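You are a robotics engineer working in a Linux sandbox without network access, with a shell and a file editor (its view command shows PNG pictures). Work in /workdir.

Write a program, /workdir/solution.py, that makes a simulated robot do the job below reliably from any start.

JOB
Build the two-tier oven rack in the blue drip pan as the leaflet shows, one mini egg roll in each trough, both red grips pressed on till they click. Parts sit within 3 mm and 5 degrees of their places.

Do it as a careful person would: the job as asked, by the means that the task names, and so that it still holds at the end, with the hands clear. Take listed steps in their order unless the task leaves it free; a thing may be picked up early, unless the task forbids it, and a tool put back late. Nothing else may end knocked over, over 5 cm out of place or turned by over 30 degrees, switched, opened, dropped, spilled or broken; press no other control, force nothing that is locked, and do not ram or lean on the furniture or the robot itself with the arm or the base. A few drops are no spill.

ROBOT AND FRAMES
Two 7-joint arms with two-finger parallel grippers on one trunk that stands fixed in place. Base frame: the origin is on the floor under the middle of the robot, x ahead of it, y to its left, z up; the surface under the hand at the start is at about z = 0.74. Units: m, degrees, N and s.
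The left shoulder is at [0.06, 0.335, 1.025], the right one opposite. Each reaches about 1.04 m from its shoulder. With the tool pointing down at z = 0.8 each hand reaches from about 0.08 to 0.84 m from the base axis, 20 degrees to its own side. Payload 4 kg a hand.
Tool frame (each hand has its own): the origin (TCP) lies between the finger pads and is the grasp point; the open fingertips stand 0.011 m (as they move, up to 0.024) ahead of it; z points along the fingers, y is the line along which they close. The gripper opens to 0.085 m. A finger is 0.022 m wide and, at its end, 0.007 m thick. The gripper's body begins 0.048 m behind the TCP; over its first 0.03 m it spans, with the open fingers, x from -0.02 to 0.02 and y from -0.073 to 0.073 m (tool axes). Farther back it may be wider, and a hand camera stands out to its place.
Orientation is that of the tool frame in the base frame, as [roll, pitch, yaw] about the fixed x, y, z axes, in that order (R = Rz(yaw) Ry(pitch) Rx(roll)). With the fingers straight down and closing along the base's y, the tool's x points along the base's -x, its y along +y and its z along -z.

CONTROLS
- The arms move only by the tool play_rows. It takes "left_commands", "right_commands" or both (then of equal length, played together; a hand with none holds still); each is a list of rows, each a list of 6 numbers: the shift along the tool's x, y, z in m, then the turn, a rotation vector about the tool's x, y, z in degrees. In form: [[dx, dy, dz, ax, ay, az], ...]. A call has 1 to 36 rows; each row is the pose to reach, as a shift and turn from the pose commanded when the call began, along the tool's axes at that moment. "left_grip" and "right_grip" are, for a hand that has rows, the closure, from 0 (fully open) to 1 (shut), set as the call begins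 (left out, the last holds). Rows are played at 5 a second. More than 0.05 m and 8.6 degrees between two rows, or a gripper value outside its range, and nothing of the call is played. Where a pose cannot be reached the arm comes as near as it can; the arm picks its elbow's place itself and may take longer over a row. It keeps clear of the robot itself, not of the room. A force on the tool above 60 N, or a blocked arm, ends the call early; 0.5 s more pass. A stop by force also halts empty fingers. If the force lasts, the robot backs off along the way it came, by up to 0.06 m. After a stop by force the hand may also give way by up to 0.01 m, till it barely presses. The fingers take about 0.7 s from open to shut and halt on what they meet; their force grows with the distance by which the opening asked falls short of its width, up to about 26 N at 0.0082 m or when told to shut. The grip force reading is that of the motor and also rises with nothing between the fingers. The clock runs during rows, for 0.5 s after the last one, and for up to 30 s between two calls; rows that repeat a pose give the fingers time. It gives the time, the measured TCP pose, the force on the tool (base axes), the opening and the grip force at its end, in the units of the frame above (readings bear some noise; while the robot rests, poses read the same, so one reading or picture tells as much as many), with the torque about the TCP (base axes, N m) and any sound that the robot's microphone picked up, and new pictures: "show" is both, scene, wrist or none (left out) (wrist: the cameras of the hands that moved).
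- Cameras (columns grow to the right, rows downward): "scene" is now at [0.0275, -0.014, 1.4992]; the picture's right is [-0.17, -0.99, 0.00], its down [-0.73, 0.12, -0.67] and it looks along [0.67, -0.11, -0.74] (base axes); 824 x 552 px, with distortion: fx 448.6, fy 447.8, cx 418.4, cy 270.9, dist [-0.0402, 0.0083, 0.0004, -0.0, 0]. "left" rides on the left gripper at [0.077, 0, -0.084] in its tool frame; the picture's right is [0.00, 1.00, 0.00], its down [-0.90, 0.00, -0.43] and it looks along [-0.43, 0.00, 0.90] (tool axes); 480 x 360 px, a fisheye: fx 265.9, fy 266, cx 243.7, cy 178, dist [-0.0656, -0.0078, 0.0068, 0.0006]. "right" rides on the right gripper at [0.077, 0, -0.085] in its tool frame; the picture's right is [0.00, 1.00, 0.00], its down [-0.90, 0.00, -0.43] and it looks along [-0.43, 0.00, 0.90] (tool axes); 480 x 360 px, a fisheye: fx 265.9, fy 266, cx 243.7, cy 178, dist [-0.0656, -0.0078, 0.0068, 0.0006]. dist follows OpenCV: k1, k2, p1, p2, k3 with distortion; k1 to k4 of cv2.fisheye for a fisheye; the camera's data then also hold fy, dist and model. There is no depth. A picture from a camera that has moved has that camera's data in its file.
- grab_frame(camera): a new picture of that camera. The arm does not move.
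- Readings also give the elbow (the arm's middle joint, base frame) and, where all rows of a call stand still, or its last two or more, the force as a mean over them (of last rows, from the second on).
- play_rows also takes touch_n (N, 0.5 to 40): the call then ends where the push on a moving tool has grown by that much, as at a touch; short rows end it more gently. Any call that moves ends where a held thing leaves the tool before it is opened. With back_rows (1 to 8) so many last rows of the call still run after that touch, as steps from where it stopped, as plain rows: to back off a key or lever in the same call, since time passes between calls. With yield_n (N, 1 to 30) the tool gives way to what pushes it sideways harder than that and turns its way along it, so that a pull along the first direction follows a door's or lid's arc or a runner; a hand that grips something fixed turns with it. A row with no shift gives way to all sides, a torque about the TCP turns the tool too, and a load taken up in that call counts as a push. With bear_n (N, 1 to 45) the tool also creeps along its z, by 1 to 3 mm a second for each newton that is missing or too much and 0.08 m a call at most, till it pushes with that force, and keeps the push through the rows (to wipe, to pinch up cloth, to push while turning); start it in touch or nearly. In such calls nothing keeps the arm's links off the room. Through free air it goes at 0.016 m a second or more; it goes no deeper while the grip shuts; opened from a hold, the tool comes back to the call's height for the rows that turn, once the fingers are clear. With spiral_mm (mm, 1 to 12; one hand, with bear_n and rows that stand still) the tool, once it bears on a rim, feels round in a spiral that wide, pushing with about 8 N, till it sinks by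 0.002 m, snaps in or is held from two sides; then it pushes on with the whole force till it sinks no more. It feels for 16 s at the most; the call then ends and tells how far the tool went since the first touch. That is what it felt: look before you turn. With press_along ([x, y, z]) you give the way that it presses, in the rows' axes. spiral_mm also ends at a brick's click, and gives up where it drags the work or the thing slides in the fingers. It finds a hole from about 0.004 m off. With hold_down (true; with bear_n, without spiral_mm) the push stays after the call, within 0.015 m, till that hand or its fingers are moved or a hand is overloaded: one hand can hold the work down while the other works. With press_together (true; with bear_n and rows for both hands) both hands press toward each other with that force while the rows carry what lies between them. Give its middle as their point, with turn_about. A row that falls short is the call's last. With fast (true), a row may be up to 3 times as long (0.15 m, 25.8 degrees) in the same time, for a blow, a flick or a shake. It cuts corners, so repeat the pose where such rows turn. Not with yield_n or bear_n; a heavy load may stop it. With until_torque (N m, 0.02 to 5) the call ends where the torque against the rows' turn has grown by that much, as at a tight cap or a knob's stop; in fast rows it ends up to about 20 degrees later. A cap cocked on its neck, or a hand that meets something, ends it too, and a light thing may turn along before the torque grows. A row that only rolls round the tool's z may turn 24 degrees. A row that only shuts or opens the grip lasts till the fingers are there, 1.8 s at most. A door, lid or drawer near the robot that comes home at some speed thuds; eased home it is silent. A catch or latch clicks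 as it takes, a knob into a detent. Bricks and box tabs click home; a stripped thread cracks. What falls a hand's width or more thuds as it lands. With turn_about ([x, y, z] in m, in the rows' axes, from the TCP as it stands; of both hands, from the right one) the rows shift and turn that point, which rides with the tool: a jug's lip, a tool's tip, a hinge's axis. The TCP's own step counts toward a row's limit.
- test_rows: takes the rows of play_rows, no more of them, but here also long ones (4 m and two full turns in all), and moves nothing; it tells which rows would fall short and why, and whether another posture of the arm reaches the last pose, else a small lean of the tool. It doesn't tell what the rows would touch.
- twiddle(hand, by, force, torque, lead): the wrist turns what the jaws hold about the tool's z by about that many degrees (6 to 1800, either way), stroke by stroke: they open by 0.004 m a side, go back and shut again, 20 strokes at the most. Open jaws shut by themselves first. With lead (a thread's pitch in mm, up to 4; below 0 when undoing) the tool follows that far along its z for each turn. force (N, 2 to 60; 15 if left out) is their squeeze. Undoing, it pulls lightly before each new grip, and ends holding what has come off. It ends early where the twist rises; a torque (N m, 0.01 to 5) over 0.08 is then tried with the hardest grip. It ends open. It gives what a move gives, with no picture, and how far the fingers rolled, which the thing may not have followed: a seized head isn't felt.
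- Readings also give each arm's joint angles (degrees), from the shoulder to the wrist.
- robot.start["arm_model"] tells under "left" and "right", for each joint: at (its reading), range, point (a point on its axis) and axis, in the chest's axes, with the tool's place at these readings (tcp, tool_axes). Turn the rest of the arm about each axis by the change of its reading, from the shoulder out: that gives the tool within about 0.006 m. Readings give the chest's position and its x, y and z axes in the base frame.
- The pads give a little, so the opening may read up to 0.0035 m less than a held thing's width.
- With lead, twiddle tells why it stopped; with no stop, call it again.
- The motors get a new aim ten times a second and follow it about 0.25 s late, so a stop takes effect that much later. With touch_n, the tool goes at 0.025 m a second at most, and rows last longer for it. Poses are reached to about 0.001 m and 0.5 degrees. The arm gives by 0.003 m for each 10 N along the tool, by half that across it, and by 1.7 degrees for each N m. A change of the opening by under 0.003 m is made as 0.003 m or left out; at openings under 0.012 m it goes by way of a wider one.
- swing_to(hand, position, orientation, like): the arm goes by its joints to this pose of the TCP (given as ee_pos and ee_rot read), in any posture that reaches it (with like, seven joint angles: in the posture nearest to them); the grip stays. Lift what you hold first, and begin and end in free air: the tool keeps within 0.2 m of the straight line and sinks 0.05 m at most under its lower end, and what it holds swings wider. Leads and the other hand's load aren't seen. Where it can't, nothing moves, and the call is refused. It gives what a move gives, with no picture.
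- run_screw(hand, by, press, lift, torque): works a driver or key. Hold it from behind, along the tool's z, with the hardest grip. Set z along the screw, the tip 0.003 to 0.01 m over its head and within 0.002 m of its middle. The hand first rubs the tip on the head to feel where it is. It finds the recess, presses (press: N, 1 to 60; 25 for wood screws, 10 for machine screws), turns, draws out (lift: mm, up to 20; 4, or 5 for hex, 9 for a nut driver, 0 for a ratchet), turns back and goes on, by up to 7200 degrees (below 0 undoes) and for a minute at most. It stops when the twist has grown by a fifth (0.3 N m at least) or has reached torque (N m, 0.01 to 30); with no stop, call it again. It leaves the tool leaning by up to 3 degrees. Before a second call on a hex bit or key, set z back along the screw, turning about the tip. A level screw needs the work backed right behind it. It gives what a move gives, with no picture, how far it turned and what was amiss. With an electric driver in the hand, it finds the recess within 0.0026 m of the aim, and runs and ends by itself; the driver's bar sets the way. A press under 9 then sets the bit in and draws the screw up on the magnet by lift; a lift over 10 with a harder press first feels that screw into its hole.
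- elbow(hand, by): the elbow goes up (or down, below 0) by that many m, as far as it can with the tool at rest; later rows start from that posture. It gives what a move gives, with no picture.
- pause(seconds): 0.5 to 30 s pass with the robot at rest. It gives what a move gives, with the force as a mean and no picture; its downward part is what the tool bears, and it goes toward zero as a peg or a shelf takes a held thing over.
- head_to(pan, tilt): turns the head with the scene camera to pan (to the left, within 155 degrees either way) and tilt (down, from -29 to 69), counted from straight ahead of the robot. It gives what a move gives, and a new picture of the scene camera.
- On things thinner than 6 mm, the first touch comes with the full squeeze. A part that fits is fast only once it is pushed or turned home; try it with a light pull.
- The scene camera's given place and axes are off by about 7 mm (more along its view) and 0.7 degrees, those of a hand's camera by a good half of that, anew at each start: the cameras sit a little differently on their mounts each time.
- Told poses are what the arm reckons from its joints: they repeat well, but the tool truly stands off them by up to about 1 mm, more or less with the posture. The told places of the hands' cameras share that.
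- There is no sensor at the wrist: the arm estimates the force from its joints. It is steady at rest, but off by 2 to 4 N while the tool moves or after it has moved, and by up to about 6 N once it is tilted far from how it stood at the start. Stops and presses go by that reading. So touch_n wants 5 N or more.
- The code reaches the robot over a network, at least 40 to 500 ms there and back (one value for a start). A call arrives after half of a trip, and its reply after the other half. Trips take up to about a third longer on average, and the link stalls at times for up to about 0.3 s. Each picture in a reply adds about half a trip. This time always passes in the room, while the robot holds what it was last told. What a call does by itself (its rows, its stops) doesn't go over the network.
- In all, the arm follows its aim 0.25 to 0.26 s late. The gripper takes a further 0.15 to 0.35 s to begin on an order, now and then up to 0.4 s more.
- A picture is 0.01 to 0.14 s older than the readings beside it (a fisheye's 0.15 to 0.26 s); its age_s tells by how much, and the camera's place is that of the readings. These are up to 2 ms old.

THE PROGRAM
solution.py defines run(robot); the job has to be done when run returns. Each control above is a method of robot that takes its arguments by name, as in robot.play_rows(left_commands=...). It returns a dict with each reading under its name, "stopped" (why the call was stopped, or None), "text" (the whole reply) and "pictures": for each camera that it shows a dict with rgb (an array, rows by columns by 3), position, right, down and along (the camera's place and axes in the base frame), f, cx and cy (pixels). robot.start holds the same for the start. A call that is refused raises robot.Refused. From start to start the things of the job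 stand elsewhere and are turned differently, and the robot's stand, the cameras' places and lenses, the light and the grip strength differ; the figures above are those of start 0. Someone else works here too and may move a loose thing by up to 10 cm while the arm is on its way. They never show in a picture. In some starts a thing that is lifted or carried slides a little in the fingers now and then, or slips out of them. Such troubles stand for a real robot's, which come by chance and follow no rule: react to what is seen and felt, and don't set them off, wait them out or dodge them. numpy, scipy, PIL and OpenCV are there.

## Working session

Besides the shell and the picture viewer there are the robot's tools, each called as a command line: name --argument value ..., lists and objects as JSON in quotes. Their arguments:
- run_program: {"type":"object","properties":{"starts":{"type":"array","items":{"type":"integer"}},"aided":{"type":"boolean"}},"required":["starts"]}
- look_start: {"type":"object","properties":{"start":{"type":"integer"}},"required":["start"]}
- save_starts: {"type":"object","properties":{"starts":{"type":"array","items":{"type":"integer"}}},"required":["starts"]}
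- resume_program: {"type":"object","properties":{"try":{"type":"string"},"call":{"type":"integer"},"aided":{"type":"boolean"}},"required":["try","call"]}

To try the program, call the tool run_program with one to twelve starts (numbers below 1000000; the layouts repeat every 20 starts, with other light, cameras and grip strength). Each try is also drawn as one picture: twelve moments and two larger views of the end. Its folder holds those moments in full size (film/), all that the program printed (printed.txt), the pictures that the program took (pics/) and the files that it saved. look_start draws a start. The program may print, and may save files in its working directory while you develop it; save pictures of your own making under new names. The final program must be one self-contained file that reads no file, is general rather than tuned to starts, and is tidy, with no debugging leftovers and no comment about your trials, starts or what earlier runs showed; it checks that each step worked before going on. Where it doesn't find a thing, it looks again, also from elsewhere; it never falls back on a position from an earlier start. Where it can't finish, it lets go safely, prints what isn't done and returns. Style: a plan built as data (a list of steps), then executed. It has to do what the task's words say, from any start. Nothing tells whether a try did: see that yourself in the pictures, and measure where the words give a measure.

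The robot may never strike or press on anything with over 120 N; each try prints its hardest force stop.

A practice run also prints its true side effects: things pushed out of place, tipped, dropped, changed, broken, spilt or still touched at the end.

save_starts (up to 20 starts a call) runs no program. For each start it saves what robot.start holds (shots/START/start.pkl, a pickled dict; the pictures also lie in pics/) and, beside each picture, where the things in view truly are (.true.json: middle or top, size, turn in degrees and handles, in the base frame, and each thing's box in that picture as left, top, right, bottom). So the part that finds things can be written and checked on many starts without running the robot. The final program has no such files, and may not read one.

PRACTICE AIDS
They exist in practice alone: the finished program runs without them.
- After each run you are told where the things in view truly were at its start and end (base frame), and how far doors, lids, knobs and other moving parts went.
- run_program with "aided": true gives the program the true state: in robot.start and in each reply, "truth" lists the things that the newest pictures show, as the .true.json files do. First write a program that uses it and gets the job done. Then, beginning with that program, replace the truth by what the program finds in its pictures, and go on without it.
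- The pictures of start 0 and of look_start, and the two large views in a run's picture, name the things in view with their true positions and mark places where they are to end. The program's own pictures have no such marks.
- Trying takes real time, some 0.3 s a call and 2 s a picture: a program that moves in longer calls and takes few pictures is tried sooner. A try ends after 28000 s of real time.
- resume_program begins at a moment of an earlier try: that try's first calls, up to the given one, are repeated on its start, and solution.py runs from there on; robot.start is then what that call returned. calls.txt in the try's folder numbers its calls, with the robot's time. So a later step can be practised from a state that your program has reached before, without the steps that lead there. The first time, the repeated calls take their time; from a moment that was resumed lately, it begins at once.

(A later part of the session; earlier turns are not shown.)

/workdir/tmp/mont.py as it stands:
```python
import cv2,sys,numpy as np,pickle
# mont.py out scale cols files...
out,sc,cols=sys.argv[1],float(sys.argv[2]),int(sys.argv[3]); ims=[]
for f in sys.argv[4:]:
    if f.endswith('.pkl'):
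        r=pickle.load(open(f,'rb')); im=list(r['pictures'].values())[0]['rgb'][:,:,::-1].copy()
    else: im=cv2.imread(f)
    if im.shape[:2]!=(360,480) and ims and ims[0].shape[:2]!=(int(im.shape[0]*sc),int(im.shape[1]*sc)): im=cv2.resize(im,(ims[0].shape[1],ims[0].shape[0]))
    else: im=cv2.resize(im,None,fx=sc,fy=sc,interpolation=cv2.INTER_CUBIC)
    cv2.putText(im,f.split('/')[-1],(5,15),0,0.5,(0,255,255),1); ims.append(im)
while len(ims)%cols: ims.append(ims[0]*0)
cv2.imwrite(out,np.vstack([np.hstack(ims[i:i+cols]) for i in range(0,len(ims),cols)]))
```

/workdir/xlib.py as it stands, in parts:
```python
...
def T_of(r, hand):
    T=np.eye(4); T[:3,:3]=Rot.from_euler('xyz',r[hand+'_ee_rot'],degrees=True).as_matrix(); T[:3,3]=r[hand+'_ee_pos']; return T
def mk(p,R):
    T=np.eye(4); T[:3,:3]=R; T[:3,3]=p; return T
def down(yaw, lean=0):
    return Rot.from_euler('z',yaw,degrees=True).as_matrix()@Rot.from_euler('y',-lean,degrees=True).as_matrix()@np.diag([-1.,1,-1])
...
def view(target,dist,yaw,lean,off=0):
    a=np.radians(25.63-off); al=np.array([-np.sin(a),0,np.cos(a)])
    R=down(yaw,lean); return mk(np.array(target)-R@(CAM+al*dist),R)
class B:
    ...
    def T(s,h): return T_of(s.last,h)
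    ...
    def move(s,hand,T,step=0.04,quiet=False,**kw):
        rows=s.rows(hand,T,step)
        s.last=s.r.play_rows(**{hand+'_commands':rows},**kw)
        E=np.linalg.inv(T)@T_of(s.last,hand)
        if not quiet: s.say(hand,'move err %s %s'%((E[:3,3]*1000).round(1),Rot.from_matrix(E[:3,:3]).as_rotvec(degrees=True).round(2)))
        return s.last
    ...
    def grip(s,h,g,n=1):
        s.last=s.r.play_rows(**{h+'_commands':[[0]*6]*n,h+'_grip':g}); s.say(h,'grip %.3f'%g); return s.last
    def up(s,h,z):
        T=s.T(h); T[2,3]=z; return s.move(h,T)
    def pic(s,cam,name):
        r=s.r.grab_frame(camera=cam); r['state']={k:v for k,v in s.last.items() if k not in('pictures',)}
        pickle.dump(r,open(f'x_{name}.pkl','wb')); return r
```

```bash
cd /workdir; for s in 0 5 8; do head -4 runs/004_start$s/printed.txt; done; python3 - <<'E'
import pickle,cv2,numpy as np
def L(f): return list(pickle.load(open(f,'rb'))['pictures'].values())[0]['rgb'].astype(np.float32)
rows=[]
for f,(y,x) in [('runs/003_start0/x_silver2.pkl',(40,170)),('runs/004_start8/x_cal01.pkl',(60,80)),('runs/002_start0/x_silver1.pkl',(90,60))]:
    a=L(f)[y:y+90,x:x+120]
    mn=a.min(2); mx=a.max(2); sat=(mx-mn)/(mx+8)*255
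    g=lambda m: np.dstack([m]*3)
    rows.append(np.hstack([a[:,:,::-1],g(mn*1.5),g(255-sat),g((mx-mn)*1.5)]))
cv2.imwrite('tmp/a.png',cv2.resize(np.vstack(rows).clip(0,255).astype(np.uint8),None,fx=3.5,fy=3.5,interpolation=cv2.INTER_NEAREST))
E
```

```text
1 ee [ 0.6 -0.2  0.7] [ 0.7 -0.1  0.4] [-0. -0.  0.] cam [ 76.3  -0.4 -83.6] [-25.59  -0.09  90.  ]
2 ee [ 0.2 -0.4 -0.1] [-0.1 -0.3 -0. ] [-0.2  0.  -0. ] cam [ 75.9  -0.6 -84. ] [-25.51   0.2   89.96]
3 ee [ 0.2  0.2 -0.5] [ 0.2  0.3 -0.4] [0.  0.1 0. ] cam [ 75.9  -0.1 -84.1] [-25.46  -0.01  90.01]
4 ee [ 0.2 -0.5  0.4] [ 0.5 -0.6  0.3] [-0.2 -0.  -0. ] cam [ 76.8  -1.6 -83.7] [-25.55   0.06  89.99]
1 ee [ 0.2 -0.5  0.4] [ 0.3 -0.1 -0. ] [-0.17  0.1  -0.09] cam [ 77.6  -1.2 -83.6] [-25.37   0.15  89.91]
2 ee [ 0.8 -0.3 -0. ] [ 0.6 -0.2  0.3] [ 0.1  0.1 -0.1] cam [ 78.5  -0.8 -84.2] [-25.3   -0.03  89.89]
3 ee [0.6 0.  0.2] [0.4 0.  0.3] [ 0.07 -0.    0.19] cam [ 78.6  -0.8 -84.2] [-25.37  -0.04  90.19]
4 ee [-0.   0.1 -0.1] [0.2 0.1 0.1] [ 0.1 -0.1 -0.1] cam [ 78.1   0.1 -83.7] [-25.56  -0.02  90.01]
1 ee [ 0.4  0.2 -0.1] [ 0.4  0.1 -0.2] [-0.2 -0.1 -0. ] cam [ 76.    0.4 -80.7] [-25.59   0.13  90.02]
2 ee [ 0.  -0.2 -0. ] [-0.1 -0.1  0.1] [0.  0.2 0. ] cam [ 75.    0.7 -81.2] [-25.19   0.    90.05]
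3 ee [0.4 0.2 0. ] [ 0.4  0.2 -0.1] [0.17 0.   0.19] cam [ 75.8   1.4 -81.3] [-25.38  -0.23  90.14]
4 ee [0.3 0.3 0.2] [0.5 0.1 0.1] [ 0.1 -0.2  0. ] cam [ 75.6   1.1 -80.6] [-25.58  -0.14  90.1 ]
```

View /workdir/tmp/a.png

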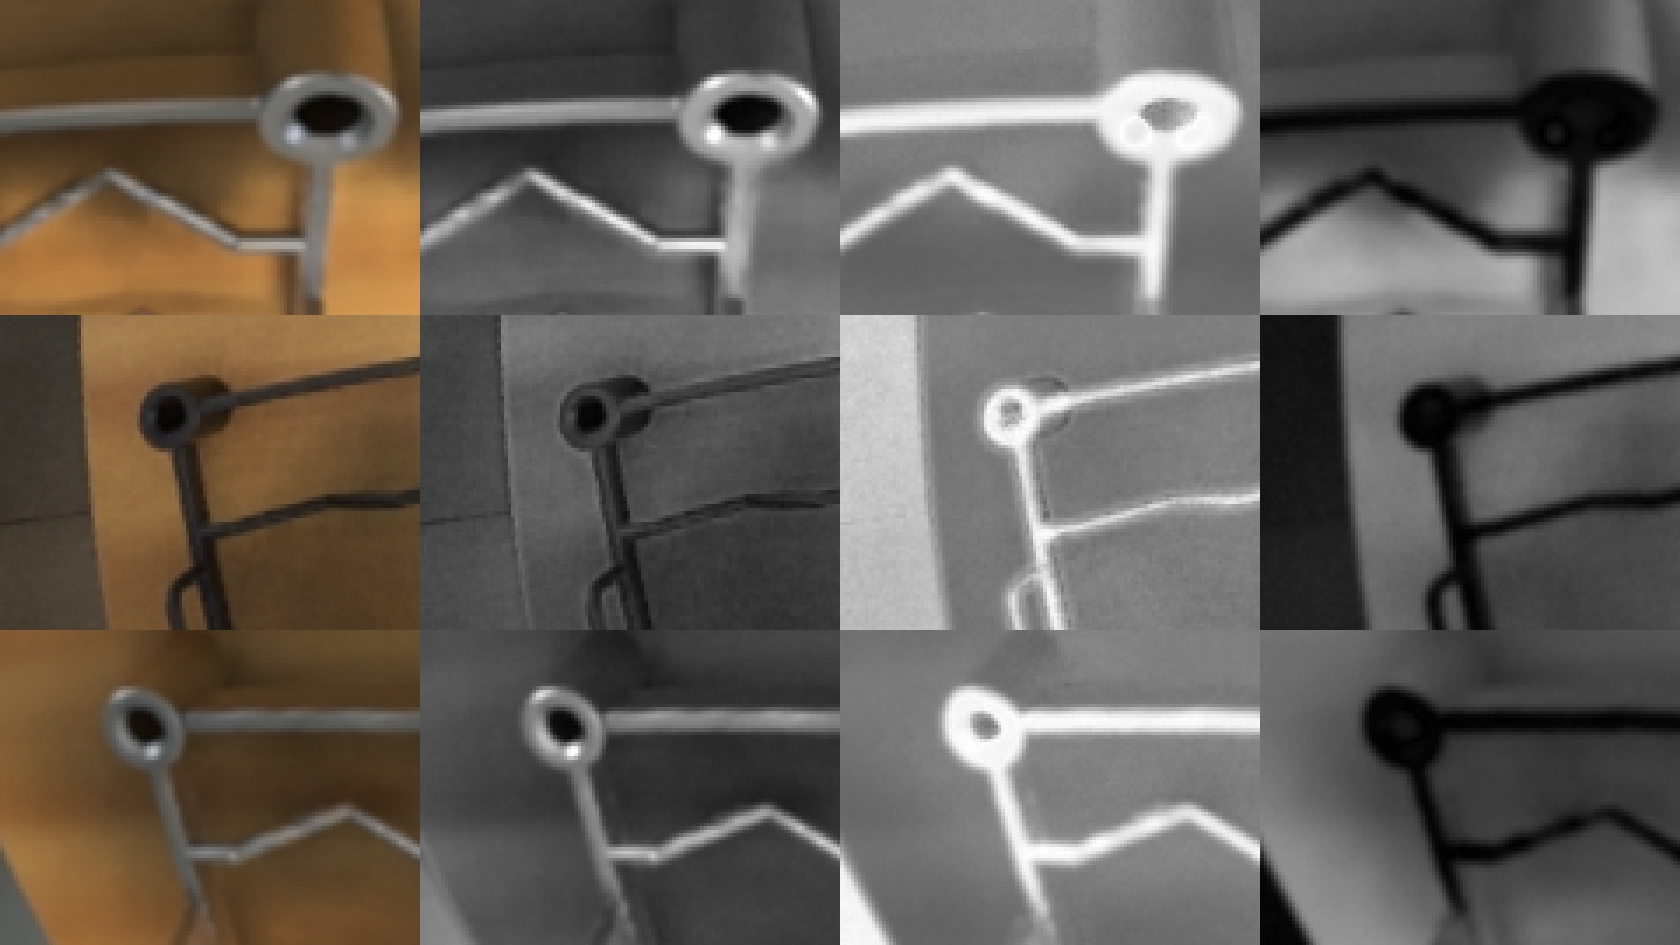

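```bash
cd /workdir; cat > xvis.py <<'E'
from xlib import *
import glob
def se3(v):
    return mk(v[:3],Rot.from_rotvec(v[3:6]).as_matrix())
def planar(x,y,z,a): return mk([x,y,z],Rot.from_euler('z',a).as_matrix())
def apply(T,P): return P@T[:3,:3].T+T[:3,3]
inv=np.linalg.inv
MOUNT=mk([0.0766,0,-0.0842],Rot.from_euler('xyz',[-25.5,0,90],degrees=True).as_matrix())
class V:
    def __init__(s,f,cam=None):
        r=pickle.load(open(f,'rb')); s.name=f
        s.hand=cam or list(r['pictures'])[0]; p=r['pictures'][s.hand]; s.p=p; s.rgb=p['rgb']
        st=r.get('state',r); s.st=st; s.cmd=r.get('cmd')
        s.tool=T_of(st,s.hand); s.gap=st[s.hand+'_finger_gap']
        R=np.c_[p['right'],p['down'],p['along']]; u,_,vt=np.linalg.svd(R)
        s.cam=mk(p['position'],u@vt)
    def proj(s,C,fs=1.0):
        p=s.p; r=np.hypot(C[:,0],C[:,1])+1e-12; th=np.arctan2(r,C[:,2]); k=p['dist']; t2=th*th
        d=th*(1+t2*(k[0]+t2*(k[1]+t2*(k[2]+t2*k[3]))))/r*fs
        return np.c_[p['f']*d*C[:,0]+p['cx'],p['fy']*d*C[:,1]+p['cy']]
    def rays(s,uv):
        p=s.p; K=np.array([[p['f'],0,p['cx']],[0,p['fy'],p['cy']],[0,0,1]])
        q=cv2.fisheye.undistortPoints(np.array(uv,float).reshape(-1,1,2),K,np.array(p['dist'],float)).reshape(-1,2)
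        d=np.c_[q,np.ones(len(q))]; return d/np.linalg.norm(d,axis=1,keepdims=True)
def circle(c,r,n=24):
    a=np.arange(n)*2*np.pi/n; return np.c_[c[0]+r*np.cos(a),c[1]+r*np.sin(a),np.full(n,c[2])]
def box(x,y,z): return np.array([[a,b,c] for a in x for b in y for c in z],float)
def wire(p,q,r,n=12):
    p=np.array(p,float);q=np.array(q,float); t=(q-p)/np.linalg.norm(q-p); e=np.cross(t,[0.0,0.01,1] if abs(t[2])<.9 else [1,0,0]); e/=np.linalg.norm(e); f=np.cross(t,e)
    a=np.arange(n)*2*np.pi/n; c=r*(np.outer(np.cos(a),e)+np.outer(np.sin(a),f)); return np.vstack([p+c,q+c])
def rrect(a,b,r,z,n=6):
    out=[]
    for k,(sx,sy) in enumerate([(1,1),(-1,1),(-1,-1),(1,-1)]):
        t=(k+np.linspace(0,1,n))*np.pi/2; out.append(np.c_[sx*(a-r)+r*np.cos(t),sy*(b-r)+r*np.sin(t),np.full(n,z)])
    return np.vstack(out)
def outline(v,pieces,T,spacing=3.0,occl=None):
    I=[];J=[];W=[];K=[];off=0; mask=np.zeros(v.rgb.shape[:2],np.uint8)
    for k,P in enumerate(pieces):
        C=apply(T,P); c=C.mean(0); c/=np.linalg.norm(c); o=off; off+=len(P)
        if c[2]<0.2 or (C@c).min()<0.01: continue
        e=np.cross([0,1,0],c); e/=np.linalg.norm(e); f=np.cross(c,e)
        q=np.c_[C@e,C@f]/(C@c)[:,None]*v.p['f']
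        h=cv2.convexHull(q.astype(np.float32),returnPoints=False).ravel(); h=np.r_[h,h[0]]
        L=np.r_[0,np.cumsum(np.linalg.norm(np.diff(q[h],axis=0),axis=1))]
        n=max(8,int(L[-1]/spacing)); u=np.interp((np.arange(n)+.5)*L[-1]/n,L,np.arange(len(h))); i=u.astype(int)
        I.append(o+h[i]);J.append(o+h[i+1]);W.append(u-i);K.append(np.full(n,k))
        uu=np.sort(np.r_[u,np.arange(len(h)-1)]); ii=uu.astype(int); w=(uu-ii)[:,None]
        cv2.fillPoly(mask,[np.round(v.proj(C[h[ii]]*(1-w)+C[h[ii+1]]*w)*8).astype(np.int32)],1,shift=3)
    I,J,W,K=map(np.concatenate,(I,J,W,K)); C=apply(T,np.vstack(pieces)); P=C[I]*(1-W[:,None])+C[J]*W[:,None]
    uv=v.proj(P); t=v.proj(P+1e-3*(C[J]-C[I]))-uv; t/=np.linalg.norm(t,axis=1,keepdims=True)+1e-15
    n=np.c_[t[:,1],-t[:,0]]
    H,Wd=mask.shape
    ok=(uv[:,0]>6)&(uv[:,0]<Wd-7)&(uv[:,1]>6)&(uv[:,1]<H-7)&(np.hypot(uv[:,0]-v.p['cx'],uv[:,1]-v.p['cy'])<245)
    for d in (2.0,3.5):
        o=np.round(uv+d*n).astype(int).clip(0,[Wd-1,H-1]); ok&=mask[o[:,1],o[:,0]]==0
    if occl is not None:
        o=np.round(uv).astype(int).clip(0,[Wd-1,H-1]); ok&=occl[o[:,1],o[:,0]]==0
    return dict(I=I[ok],J=J[ok],W=W[ok],K=K[ok],uv=uv[ok],n=n[ok])
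def sample(F,uv):
    return cv2.remap(F,uv[...,0].astype(np.float32),uv[...,1].astype(np.float32),cv2.INTER_CUBIC,borderMode=cv2.BORDER_REPLICATE)
def search(F,o,R,thr):
    s=np.arange(-R-1,R+1.01,0.5); t=np.c_[-o['n'][:,1],o['n'][:,0]]
    pr=sum(sample(F,(o['uv']+k*t)[:,None]+s[None,:,None]*o['n'][:,None]) for k in(-1,0,1))/3
    g=(pr[:,:-3]-pr[:,3:]); sc=(s[:-3]+s[3:])/2
    pk=(g[:,1:-1]>=g[:,:-2])&(g[:,1:-1]>g[:,2:])
    i=np.argmax(np.where(pk,g[:,1:-1]*np.exp(-.5*(sc[1:-1]/R)**2),-1),1)+1; a=np.arange(len(i))
    l,c,r=g[a,i-1],g[a,i],g[a,i+1]; d=sc[i]+0.5*np.clip(0.5*(l-r)/(l-2*c+r-1e-9),-1,1)
    ok=(c>thr)&pk[a,i-1]
    o=({k:x[ok] for k,x in o.items()}); o['hit']=o['uv']+d[ok,None]*o['n']; o['str']=c[ok]; return o
def fmask(v):
    m=np.zeros((360,480),np.uint8); sh=(0.0852-v.gap)/0.0852*85
    for sg in(-1,1):
        P=np.array([[65-sh,215],[65-sh,360],[245,360],[245,270],[165-sh,265],[120-sh,210]]); cv2.fillPoly(m,[np.c_[243.7+sg*P[:,0],P[:,1]].astype(np.int32)],1)
    m[330:]=1; return m
def solve(fun,x0,steps,iters=4,c=0.7):
    x=x0.copy()
    for _ in range(iters):
        r,pr=fun(x); Jm=np.stack([(np.r_[fun(x+np.eye(len(x))[i]*steps[i])]-np.r_[r,pr]) for i in range(len(x))],1)
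        w=np.r_[1/(1+(r/c)**2),np.ones(len(pr))]
        x=x-np.linalg.solve(Jm.T@(Jm*w[:,None])+1e-9*np.eye(len(x)),Jm.T@(w*np.r_[r,pr]))*steps
    return x
def draw(v,os_,sc=2,F=None):
    im=cv2.resize(v.rgb[:,:,::-1],None,fx=sc,fy=sc,interpolation=cv2.INTER_CUBIC)
    for o in os_:
        for p in o['uv']: cv2.circle(im,tuple(np.round(((p+.5)*sc-.5)*8).astype(int)),6,(0,255,0),-1,cv2.LINE_AA,3)
    return im
def black(g):
    X,Y,R,H,b0,b1,w,wy,wr,zp,zt,pt,hw,hh=[g[k]/1000 for k in 'X Y R H b0 b1 w wy wr zp zt pt hw hh'.split()]
    P=[]
    for sx in(1,-1):
        for sy in(1,-1): P.append(np.vstack([circle([sx*X,sy*Y,0],R),circle([sx*X,sy*Y,H],R)]))
    for s in(1,-1):
        P.append(box([-X,X],[s*Y-w,s*Y+w],[b0,b1])); P.append(box([s*X-w,s*X+w],[-Y,Y],[b0,b1]))
        pts=[(-X,zp)]+[(pt*k/2,zp if k%2==0 else zt) for k in range(-4,5)]+[(X,zp)]
        for a,b in zip(pts,pts[1:]): P.append(wire([a[0],s*wy,a[1]],[b[0],s*wy,b[1]],wr))
        c=0.003
        pts=[(-hw,b1),(-hw,hh-c),(-hw+c,hh),(hw-c,hh),(hw,hh-c),(hw,b1)]
        for a,b in zip(pts,pts[1:]): P.append(wire([s*X,a[0],a[1]],[s*X,b[0],b[1]],wr))
    return P
def chroma(v):
    a=v.rgb.astype(np.float32); return -(a.max(2)-a.min(2))
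E
cat > tmp/ba1.py <<'E'
import sys; sys.path.insert(0,'/workdir')
from xvis import *
st=int(sys.argv[1]); mode=sys.argv[2]
init={0:(.457,-.426,-94),5:(.446,-.402,-95),8:(.447,-.421,-83)}[st]
fs=sorted(glob.glob(f'runs/004_start{st}/x_cal*.pkl'))
if st==0: fs+=[f'runs/003_start0/x_black{i}.pkl' for i in (2,)]
vs=[V(f) for f in fs]
g0=dict(X=101,Y=59,R=8,H=28,b0=17,b1=27,w=1.5,wy=25,wr=1.5,zp=24,zt=12,pt=44,hw=16,hh=45.5); keys=list(g0)
free=[k for k in keys if k not in()]
def unpack(x):
    g=dict(g0); g.update({k:x[14+i] for i,k in enumerate(free)})
    O=mk(x[:3],Rot.from_euler('xyz',x[3:6]).as_matrix()); M=se3(x[6:12])
    Ts=[inv((v.cam if mode=='cam' else v.tool@MOUNT)@M)@O for v in vs]
    return g,Ts
x=np.r_[init[0],init[1],.74,0,0,np.radians(init[2]),np.zeros(6),0,1,[g0[k] for k in free]]
steps=np.r_[np.full(12,1e-5),.01,1e-4,np.full(len(free),.01)]
Fs=[chroma(v) for v in vs]
for it,R in enumerate([10,8,6,4,3,2,2,2]):
    g,Ts=unpack(x); pcs=black(g)
    os_=[search(F,outline(v,pcs,T,occl=fmask(v)),R,6) for v,F,T in zip(vs,Fs,Ts)]
    def res(x):
        g,Ts=unpack(x); A=np.vstack(black(g))
        return [((v.proj(apply(T,A[o['I']]*(1-o['W'][:,None])+A[o['J']]*o['W'][:,None]),x[13])-o['hit'])*o['n']).sum(1)+x[12] for v,T,o in zip(vs,Ts,os_)]
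    def fun(x):
        k=30 if it<3 else .1
        return np.concatenate(res(x)),np.r_[k*(x[14:]-[g0[k] for k in free]),(x[13]-1)*(1e5 if len(sys.argv)<4 else 1),k*100*x[3:5]]
    x=solve(fun,x,steps,3,c=max(.5,R/4))
r=res(x); print(st,mode,'pose',(x[:3]*1000).round(2),np.degrees(x[3:6]).round(2),'mount',(x[6:9]*1000).round(2),np.degrees(x[9:12]).round(2),'dil',x[12:14].round(4))
print(' ',{k:round(float(a),2) for k,a in zip(free,x[14:])}); print('  mad',np.array([np.median(abs(a))*1.48 for a in r]).round(2),np.median(abs(np.concatenate(r)))*1.48)
ims=[draw(v,[o]) for v,o in zip(vs,os_)]
cv2.imwrite('tmp/a.png',np.vstack([np.hstack([ims[0],ims[2]]),np.hstack([ims[9],ims[-1]])]))
E
for s in 8 5 0; do for m in ee cam; do python3 tmp/ba1.py $s $m; done; done
```

```text
8 ee pose [ 446.73 -420.88  740.06] [  0.02   0.19 -83.26] mount [-2.78 -0.01 -9.65] [ 0.08  0.07 -0.54] dil [0.3398 1.    ]
  {'X': 99.63, 'Y': 57.85, 'R': 8.21, 'H': 25.3, 'b0': 14.78, 'b1': 23.18, 'w': 1.37, 'wy': 24.92, 'wr': 1.54, 'zp': 21.46, 'zt': 6.06, 'pt': 43.81, 'hw': 15.65, 'hh': 43.56}
  mad [0.3  0.25 0.36 0.23 0.19 0.32 0.23 0.46 0.22 0.38 0.21 0.24] 0.2715430873366721
8 cam pose [ 446.41 -420.47  739.53] [ -0.11   0.19 -83.14] mount [ -3.27   0.04 -11.99] [ 0.08  0.18 -0.66] dil [0.2973 1.    ]
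  {'X': 99.44, 'Y': 57.74, 'R': 8.26, 'H': 25.14, 'b0': 14.63, 'b1': 23.08, 'w': 1.4, 'wy': 24.85, 'wr': 1.57, 'zp': 21.46, 'zt': 6.12, 'pt': 43.66, 'hw': 15.61, 'hh': 43.37}
  mad [0.22 0.28 0.31 0.2  0.17 0.25 0.24 0.27 0.25 0.37 0.24 0.29] 0.2510616037647046
5 ee pose [ 445.3  -402.38  739.95] [ -0.11  -0.04 -94.9 ] mount [-3.96  4.36  2.67] [-0.12  0.22 -0.21] dil [0.1548 1.    ]
  {'X': 99.77, 'Y': 58.01, 'R': 8.36, 'H': 25.3, 'b0': 14.56, 'b1': 23.55, 'w': 1.34, 'wy': 24.89, 'wr': 1.67, 'zp': 22.16, 'zt': 6.74, 'pt': 43.76, 'hw': 15.64, 'hh': 43.49}
  mad [0.29 0.38 0.27 0.25 0.43 0.51 0.27 0.43 0.26 0.58 0.26 0.31] 0.3494620675112997
5 cam pose [ 444.36 -402.93  739.09] [ -0.13   0.02 -95.2 ] mount [-3.67  4.54  3.18] [-0.17  0.12  0.06] dil [0.104 1.   ]
  {'X': 99.87, 'Y': 58.03, 'R': 8.39, 'H': 25.39, 'b0': 14.52, 'b1': 23.52, 'w': 1.42, 'wy': 24.93, 'wr': 1.73, 'zp': 21.96, 'zt': 6.48, 'pt': 43.87, 'hw': 15.63, 'hh': 43.56}
  mad [0.46 0.55 0.31 0.2  0.51 1.36 0.28 0.42 0.25 0.39 0.3  0.3 ] 0.39367191991335443
0 ee pose [ 456.96 -427.4   740.61] [ -0.25   0.1  -93.89] mount [-2.41 -1.9   0.88] [ 0.28 -0.06  0.47] dil [0.1114 1.    ]
  {'X': 99.78, 'Y': 57.98, 'R': 8.43, 'H': 24.85, 'b0': 14.96, 'b1': 22.83, 'w': 1.55, 'wy': 25.01, 'wr': 1.7, 'zp': 21.01, 'zt': 5.57, 'pt': 43.89, 'hw': 15.6, 'hh': 43.55}
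  mad [0.38 0.31 0.49 0.2  0.39 0.22 0.37 0.35 0.53 0.74 0.32 0.3  0.38] 0.353219843495395
0 cam pose [ 458.34 -427.62  739.81] [ -0.05   0.02 -93.64] mount [-2.45 -2.2   1.15] [ 0.18 -0.    0.23] dil [0.0003 1.    ]
  {'X': 99.89, 'Y': 58.01, 'R': 8.53, 'H': 25.1, 'b0': 14.83, 'b1': 23.14, 'w': 1.61, 'wy': 25.01, 'wr': 1.81, 'zp': 21.34, 'zt': 5.91, 'pt': 43.93, 'hw': 15.63, 'hh': 43.53}
  mad [0.29 0.58 0.34 0.23 0.31 0.22 0.55 0.56 0.28 0.4  0.39 0.31 0.36] 0.34921687089700587
```

View /workdir/tmp/a.png

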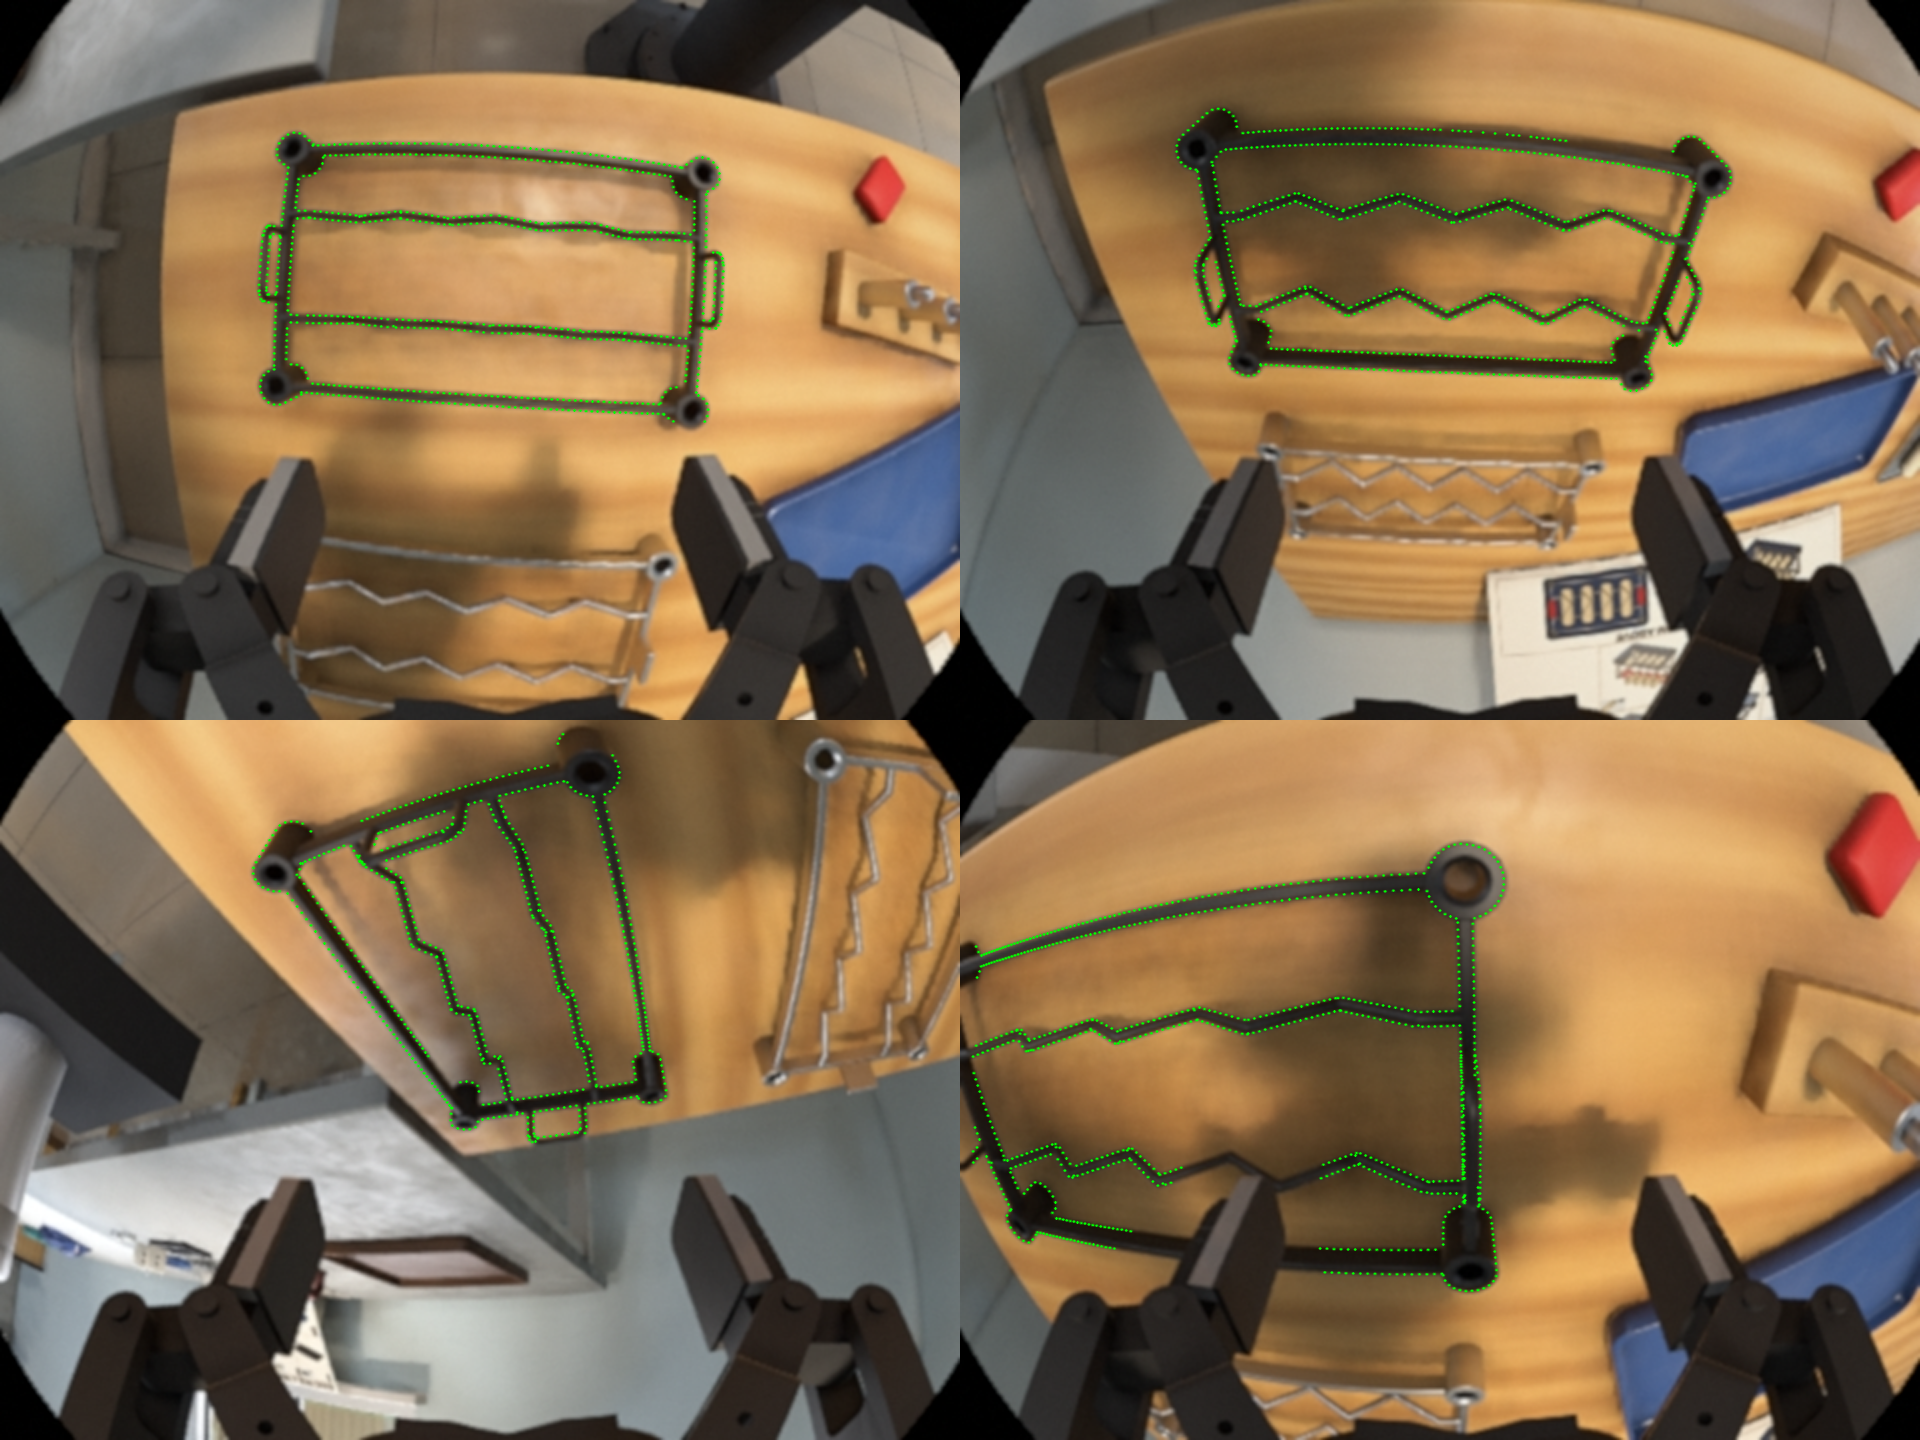

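```bash
cd /workdir; cat >> xlib.py <<'E'

def tip(gap): return 0.011+(np.sqrt(.05715**2-(gap/2-.0049)**2)-.04304)*0.935
def clo(gap): return float(np.clip(1-gap/0.0852,0,1))
def wrap(a,lo): return (a-lo)%180+lo
def things(tr,name): return [t for t in tr if t['name']==name]
def at(T,z): U=T.copy(); U[2,3]=z; return U
def sh(T,d): U=T.copy(); U[:3,3]+=d; return U
def rz(a): return Rot.from_euler('z',a,degrees=True).as_matrix()
def extra(r):
    return [l for l in r['text'].split('\n') if not l.startswith(('left_','right_','chest','head','clock'))]
E
cat > solution.py <<'E'
import sys; sys.path.insert(0,'/workdir')
from xlib import *
def run(robot):
    b=B(robot); h='right'; tr=robot.start['truth']
    rk=things(tr,'black lower rack')[0]; pan=things(tr,'blue drip pan')[0]
    G=mk(rk['centre'][:2]+[0.748+tip(.053)],down(wrap(rk['yaw'],-170)))
    D=inv=np.linalg.inv(b.T(h))@G
    r=robot.test_rows(right_commands=[list(D[:3,3])+list(Rot.from_matrix(D[:3,:3]).as_rotvec(degrees=True))]); print({k:v for k,v in r.items() if k!='truth'})
    r=robot.test_rows(right_commands=[[0,0,0.1,0,0,0],[0,0,0.1,0,0,-90],[-0.5,0,0.1,0,0,0],[0,0,0,0,0,0]]); print({k:v for k,v in r.items() if k!='truth'})
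    b.move(h,at(G,0.86),right_grip=clo(.064)); b.pic(h,'r0')
    b.move(h,G,0.02); b.grip(h,1); b.pic(h,'r1')
    b.up(h,0.87); b.pic(h,'r2')
    py=wrap(pan['yaw'],-170)
    P=mk(pan['centre'][:2]+[G[2,3]],down(py))
    b.move(h,at(P,0.87)); b.pic(h,'r3')
    b.move(h,sh(P,[0,0,0.025]),0.02); b.pic(h,'r4')
    b.move(h,sh(P,[0,0,-0.005]),0.004,touch_n=6); print(extra(b.last))
    b.grip(h,clo(.064)); b.up(h,0.9)
    b.move(h,view(pan['centre'],0.24,0,0,10),right_grip=0); r=b.pic(h,'r5'); print(things(r['truth'],'black lower rack'),things(r['truth'],'blue drip pan'))
    rolls=sorted(things(tr,'mini egg roll'),key=lambda t:np.hypot(t['centre'][0]-.06,t['centre'][1]+.335))
    for k in range(4):
        t=rolls[k]; G=mk(t['centre'][:2]+[0.749+tip(.026)],down(wrap(t['yaw'],-90),15))
        G=mk(t['centre'],down(wrap(t['yaw'],-90),15)); G[:3,3]-=G[:3,2]*(tip(.026)-.007)
        b.move(h,at(G,0.87),right_grip=clo(.040)); b.pic(h,f'e{k}a')
        b.move(h,G,0.02)
        for g in [[.028,.025],[.027,.024],[.026,.023],[.025,.022]][k]: b.grip(h,clo(g))
        b.up(h,0.87); b.pic(h,f'e{k}b')
        c=np.array(pan['centre'][:2]+[0.743+0.0245])+rz(py)@[(1.5-k)*.044,0,0]
        P=mk(c,down(py+90,15)); P[:3,3]-=P[:3,2]*(tip(.026)-.007)
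        b.move(h,at(P,0.87)); b.pic(h,f'e{k}c')
        b.move(h,P,0.02); b.grip(h,clo(.034)); b.up(h,0.87); r=b.pic(h,f'e{k}d')
        print(c,[(t['centre'],t['yaw'],t['tilt'],t['size']) for t in things(r['truth'],'mini egg roll') if np.linalg.norm(t['centre']-c)<.03])
E
```

```text
(no output)
```

run_program --starts '[0]' --aided true

```text
start 0: the program ran to its end; ended at 94 s after 70 calls; force stops 0; side effects: none; picture: runs/005_start0/film.png
truly, at the start (base frame, m): blue drip pan middle [0.626, -0.146, 0.749], turned -76.0 degrees; black lower rack middle [0.457, -0.426, 0.763], turned -94.0 degrees; silver upper rack middle [0.653, -0.443, 0.762], turned -95.0 degrees; rack leg middle [0.479, -0.093, 0.783], turned -99.0 degrees; rack leg middle [0.473, -0.132, 0.783], turned -99.0 degrees; rack leg middle [0.466, -0.172, 0.783], turned -99.0 degrees; rack leg middle [0.459, -0.211, 0.783], turned -99.0 degrees; mini egg roll middle [0.518, 0.224, 0.757], turned 7.0 degrees; mini egg roll middle [0.524, 0.172, 0.757], turned 7.0 degrees; mini egg roll middle [0.53, 0.121, 0.757], turned 7.0 degrees; mini egg roll middle [0.536, 0.069, 0.757], turned 7.0 degrees; mini egg roll middle [0.637, 0.238, 0.757], turned 7.0 degrees; mini egg roll middle [0.643, 0.186, 0.757], turned 7.0 degrees; mini egg roll middle [0.649, 0.134, 0.757], turned 7.0 degrees; mini egg roll middle [0.655, 0.083, 0.757], turned 7.0 degrees; red grip middle [0.39, -0.178, 0.748], turned 45.0 degrees
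truly, at the end (base frame, m): blue drip pan middle [0.626, -0.146, 0.749], turned -76.0 degrees; black lower rack middle [0.625, -0.145, 0.767], turned -76.0 degrees; silver upper rack middle [0.653, -0.443, 0.762], turned -95.0 degrees; rack leg middle [0.479, -0.093, 0.783], turned -99.0 degrees; rack leg middle [0.473, -0.132, 0.783], turned -99.0 degrees; rack leg middle [0.466, -0.172, 0.783], turned -99.0 degrees; rack leg middle [0.459, -0.211, 0.783], turned -99.0 degrees; mini egg roll middle [0.518, 0.224, 0.757], turned 7.0 degrees; mini egg roll middle [0.524, 0.172, 0.757], turned 7.0 degrees; mini egg roll middle [0.53, 0.121, 0.757], turned 7.0 degrees; mini egg roll middle [0.642, -0.209, 0.769], turned 14.0 degrees; mini egg roll middle [0.637, 0.238, 0.757], turned 7.0 degrees; mini egg roll middle [0.643, 0.186, 0.757], turned 7.0 degrees; mini egg roll middle [0.649, 0.134, 0.757], turned 7.0 degrees; mini egg roll middle [0.655, 0.083, 0.757], turned 7.0 degrees; red grip middle [0.39, -0.178, 0.748], turned 45.0 degrees
 [0.08, 0.11, 0.14] gap 0.034 0.0 None []
move err [-0.8 -0.1 -0.4] [-0.  0.  0.] [0.6275, -0.1678, 0.8706] F [-0.2, -1.0, -2.1] M [0.19, -0.01, 0.09] gap 0.034 0.1 None []
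[ 0.63132228 -0.16734651  0.7675    ] []
move err [ -17.6 -103.4    5. ] [-0.74  0.3  -2.03] [0.5505, 0.0711, 0.8697] F [0.0, -2.0, -0.1] M [0.37, -0.08, 0.24] gap 0.04 0.0 None []
move err [ -42.9 -103.8  -88.8] [-0.74  0.2  -2.03] [0.5507, 0.0707, 0.87] F [-0.4, -2.1, -0.2] M [0.38, -0.13, 0.25] gap 0.04 0.1 None []
grip 0.695 [0.5507, 0.0707, 0.87] F [-0.4, -2.1, -0.2] M [0.37, -0.13, 0.24] gap 0.026 0.2 None []
grip 0.730 [0.5507, 0.0707, 0.87] F [-0.4, -2.0, -0.1] M [0.37, -0.13, 0.24] gap 0.0228 0.0 None []
move err [ 0. -0.  0.] [ 0. -0. -0.] [0.5507, 0.0707, 0.87] F [-0.4, -2.1, -0.2] M [0.37, -0.14, 0.23] gap 0.0228 0.1 None []
move err [-0.1  0.1 -0.7] [-0.  -0.2 -0. ] [0.6164, -0.1256, 0.8707] F [-1.1, 0.9, 1.0] M [0.06, -0.22, -0.03] gap 0.0228 0.2 None []
move err [0.8 0.7 0.6] [ 0.1  0.  -0. ] [0.6157, -0.1252, 0.7828] F [-0.6, -2.1, 1.3] M [0.39, 0.13, 0.12] gap 0.0228 0.1 None []
grip 0.601 [0.6158, -0.1253, 0.7831] F [-0.6, -2.1, 1.2] M [0.4, 0.12, 0.11] gap 0.034 0.1 None []
move err [-0.5 -0.1 -0.2] [-0.1 -0.  -0. ] [0.6163, -0.1253, 0.8703] F [-3.2, -2.1, -1.1] M [0.51, -0.43, 0.13] gap 0.034 0.0 None []
[ 0.62067772 -0.12465349  0.7675    ] []
move err [ -24.6 -157.2    6.7] [-0.62  0.39 -3.09] [0.5582, 0.0706, 0.8699] F [0.4, -1.0, -0.7] M [0.29, 0.01, 0.12] gap 0.04 0.2 None []
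move err [ -50.  -156.1  -85.8] [-0.52  0.39 -3.09] [0.5586, 0.0717, 0.8689] F [-0.7, -1.6, -0.5] M [0.41, -0.14, 0.13] gap 0.04 0.0 None []
grip 0.707 [0.5575, 0.0728, 0.8689] F [0.4, -0.8, 0.3] M [0.26, 0.0, 0.13] gap 0.0248 0.0 None []
grip 0.742 [0.5577, 0.0727, 0.8689] F [0.4, -0.7, 0.4] M [0.23, 0.0, 0.12] gap 0.022 0.1 None []
move err [-0.2 -0.1  0. ] [ 0. -0. -0.] [0.5579, 0.0726, 0.87] F [-1.5, -1.1, -0.7] M [0.29, -0.29, 0.13] gap 0.022 0.1 None []
move err [ 1.2 -0.4  1. ] [-0.1 -0.3 -0. ] [0.6051, -0.0836, 0.8687] F [-1.2, 1.0, 0.3] M [-0.01, -0.14, 0.06] gap 0.022 0.1 None []
move err [-0.3  0.7 -0.3] [ 0.  -0.1 -0. ] [0.6059, -0.0823, 0.784] F [-1.4, -1.9, -1.2] M [0.5, -0.2, 0.13] gap 0.022 0.0 None []
grip 0.601 [0.6061, -0.0828, 0.7843] F [-2.6, -1.7, -0.3] M [0.44, -0.26, 0.09] gap 0.034 0.1 None []
move err [-0.5  0.1 -0.1] [-0.  -0.1  0. ] [0.6065, -0.0826, 0.8702] F [-1.1, 1.1, -0.6] M [0.11, -0.03, -0.09] gap 0.034 0.0 None []
[ 0.61003315 -0.08196048  0.7675    ] []
```

```bash
cd /workdir; head -36 runs/005_start0/printed.txt | cut -c1-1200; R=runs/005_start0; python3 tmp/mont.py tmp/a.png 1.25 3 $R/x_r0.pkl $R/x_r1.pkl $R/x_r2.pkl $R/x_r4.pkl $R/x_r5.pkl $R/x_e0a.pkl $R/x_e0b.pkl $R/x_e0c.pkl $R/x_e0d.pkl
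```

```text
{'stopped': None, 'text': 'every row is in reach', 'every row is in reach': '', 'pictures': {}}
{'stopped': None, 'text': 'right hand would fall short: row 2, 3, 4 (row 2: joint 6, 7 at its end (1 is at the shoulder); short by 0.001 m and 16.0 degrees; another posture of the arm reaches the last pose)', 'right hand would fall short': 'row 2, 3, 4 (row 2: joint 6, 7 at its end (1 is at the shoulder); short by 0.001 m and 16.0 degrees; another posture of the arm reaches the last pose)', 'pictures': {}}
move err [-0.9 -0.1  0.1] [-0.  -0.1  0. ] [0.4568, -0.4269, 0.8599] F [-0.5, 0.7, 0.4] M [0.0, -0.15, 0.07] gap 0.0644 0.0 None []
move err [ 0.8 -0.3 -0.2] [-0.  -0.1 -0.2] [0.4568, -0.4252, 0.7684] F [-1.0, -1.4, 2.1] M [0.19, -0.27, 0.05] gap 0.0644 0.1 None []
grip 1.000 [0.4566, -0.4251, 0.7683] F [-1.8, -0.6, 4.8] M [0.34, 0.06, 0.18] gap 0.054 25.7 None []
move err [0.  0.2 0.1] [ 0.1 -0.1  0. ] [0.4568, -0.4251, 0.8699] F [-0.3, 0.6, -1.1] M [-0.09, -0.04, 0.05] gap 0.054 25.5 None []
move err [-0.9  0.6 -1.5] [-0.2  0.3  0. ] [0.6268, -0.1467, 0.8715] F [-1.1, -0.6, -1.5] M [0.13, -0.11, 0.07] gap 0.054 25.4 None []
move err [0.1 0.3 0.5] [ 0.1 -0.2  0. ] [0.6263, -0.1458, 0.7927] F [-0.6, -2.0, -0.2] M [0.38, -0.04, 0.08] gap 0.054 25.4 None []
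move err [-0.6  0.5 -8.9] [ 0.1 -0.2  0. ] [0.6266, -0.1465, 0.7721] F [-1.0, -0.2, 2.2] M [0.04, -0.15, 0.07] gap 0.054 25.8 stopped in row 8 (right hand): the force on the tool changed by as much as was asked; the commanded pose now lies on the row's line, as far along as the tool got []
["right joints allow a turn about the tool's z of: [290.0, -130.0]", "stopped in row 8 (right hand): the force on the tool changed by as much as was asked; the commanded pose now lies on the row's line, as far along as the tool got"]
grip 0.249 [0.6256, -0.1463, 0.7723] F [0.0, -0.7, 0.7] M [0.18, 0.06, 0.07] gap 0.0644 0.0 None []
move err [-0.8  0.1 -0.6] [-0.1  0.   0.1] [0.6259, -0.147, 0.9006] F [-1.0, -1.0, 0.0] M [0.35, -0.04, 0.08] gap 0.064 0.0 None []
move err [0.1 0.2 1. ] [-0.3 -0.   0.1] [0.6382, -0.1458, 0.8941] F [-1.4, -1.6, 1.4] M [0.27, -0.19, 0.05] gap 0.0852 0.1 None []
[{'name': 'black lower rack', 'centre': [0.626, -0.147, 0.767], 'size': [0.218, 0.134, 0.047], 'yaw': -76.0, 'tilt': 0, 'foot_top_z': [0.744, 0.791]}] [{'name': 'blue drip pan', 'centre': [0.626, -0.146, 0.749], 'size': [0.232, 0.148, 0.018], 'yaw': -76.0, 'tilt': 0, 'foot_top_z': [0.74, 0.758]}]
move err [ 0.7  0.  -0.1] [-0.03  0.   -0.1 ] [0.531, 0.0684, 0.8699] F [0.3, -1.6, 0.6] M [0.35, -0.02, 0.15] gap 0.0396 0.2 None []
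move err [-0.5 -0.8  0.4] [ 0.07  0.1  -0.1 ] [0.5324, 0.0678, 0.7728] F [-1.3, -2.1, 1.0] M [0.4, -0.12, 0.21] gap 0.0396 0.0 None []
grip 0.671 [0.5325, 0.0679, 0.7731] F [-1.4, -2.1, 1.0] M [0.4, -0.13, 0.21] gap 0.0276 0.0 None []
grip 0.707 [0.5324, 0.0679, 0.7732] F [-1.4, -2.2, 1.1] M [0.42, -0.13, 0.21] gap 0.0252 1.2 None []
move err [ 0.2  0.6 -0.5] [ 0.03 -0.    0.1 ] [0.532, 0.0685, 0.8704] F [-1.0, 0.3, -1.1] M [0.06, -0.26, 0.06] gap 0.0252 0.7 None []
move err [ 0.7 -0.3  0.2] [ 0.15 -0.1   0.19] [0.6373, -0.2115, 0.8696] F [-1.6, 1.1, -1.7] M [-0.07, -0.34, 0.03] gap 0.0252 0.9 None []
move err [-0.2 -0.5 -0.7] [ 0.02 -0.1  -0.29] [0.6379, -0.2116, 0.7843] F [1.0, -1.0, 2.5] M [0.08, 0.15, 0.24] gap 0.0252 1.0 None []
grip 0.601 [0.638, -0.2106, 0.7841] F [0.7, 0.1, 0.5] M [-0.02, 0.13, 0.21] gap 0.034 0.0 None []
move err [ 0.5 -0.4 -0.3] [ 0.  -0.1  0. ] [0.6375, -0.2111, 0.8702] F [-0.8, -1.2, 0.0] M [0.19, -0.11, 0.13] gap 0.034 0.0 None []
[ 0.64196685 -0.21003952  0.7675    ] [([0.642, -0.209, 0.769], 14.0, 9, [0.088, 0.026, 0.026])]
move err [-11.2 -50.2   3.3] [-0.18  0.3  -1.06] [0.5434, 0.0721, 0.8697] F [-0.8, -1.1, 2.0] M [0.33, 0.01, 0.17] gap 0.04 0.1 None []
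move err [-36.  -49.7 -91.4] [-0.38  0.2  -1.06] [0.5428, 0.0725, 0.8707] F [1.7, 0.0, -1.3] M [0.16, 0.23, 0.15] gap 0.04 0.1 None []
grip 0.683 [0.5428, 0.0725, 0.8706] F [1.8, 0.0, -1.4] M [0.15, 0.25, 0.15] gap 0.0268 0.1 None []
grip 0.718 [0.5428, 0.0725, 0.8706] F [1.9, 0.1, -1.3] M [0.14, 0.26, 0.14] gap 0.024 0.0 None []
move err [ 0.1 -0.2  0.5] [0. 0. 0.] [0.5429, 0.0723, 0.8695] F [-1.2, 0.3, -0.4] M [0.09, -0.12, 0.12] gap 0.024 0.0 None []
move err [ 0.7 -0.6 -0.5] [ 0.05 -0.1   0.19] [0.6265, -0.1692, 0.8703] F [0.0, 0.0, -0.7] M [0.08, 0.03, 0.09] gap 0.024 0.0 None []
move err [0.4 0.6 0.2] [ 0.15 -0.1   0.19] [0.6267, -0.1679, 0.7833] F [0.4, -0.1, 1.5] M [0.08, 0.11, 0.14] gap 0.024 0.0 None []
grip 0.601 [0.6268, -0.1679, 0.7836] F [0.5, -0.2, 1.5] M [0.08, 0.11, 0.14] gap 0.034 0.0 None []
move err [-0.8 -0.1 -0.4] [-0.  0.  0.] [0.6275, -0.1678, 0.8706] F [-0.2, -1.0, -2.1] M [0.19, -0.01, 0.09] gap 0.034 0.1 None []
[ 0.63132228 -0.16734651  0.7675    ] []
move err [ -17.6 -103.4    5. ] [-0.74  0.3  -2.03] [0.5505, 0.0711, 0.8697] F [0.0, -2.0, -0.1] M [0.37, -0.08, 0.24] gap 0.04 0.0 None []
move err [ -42.9 -103.8  -88.8] [-0.74  0.2  -2.03] [0.5507, 0.0707, 0.87] F [-0.4, -2.1, -0.2] M [0.38, -0.13, 0.25] gap 0.04 0.1 None []
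```

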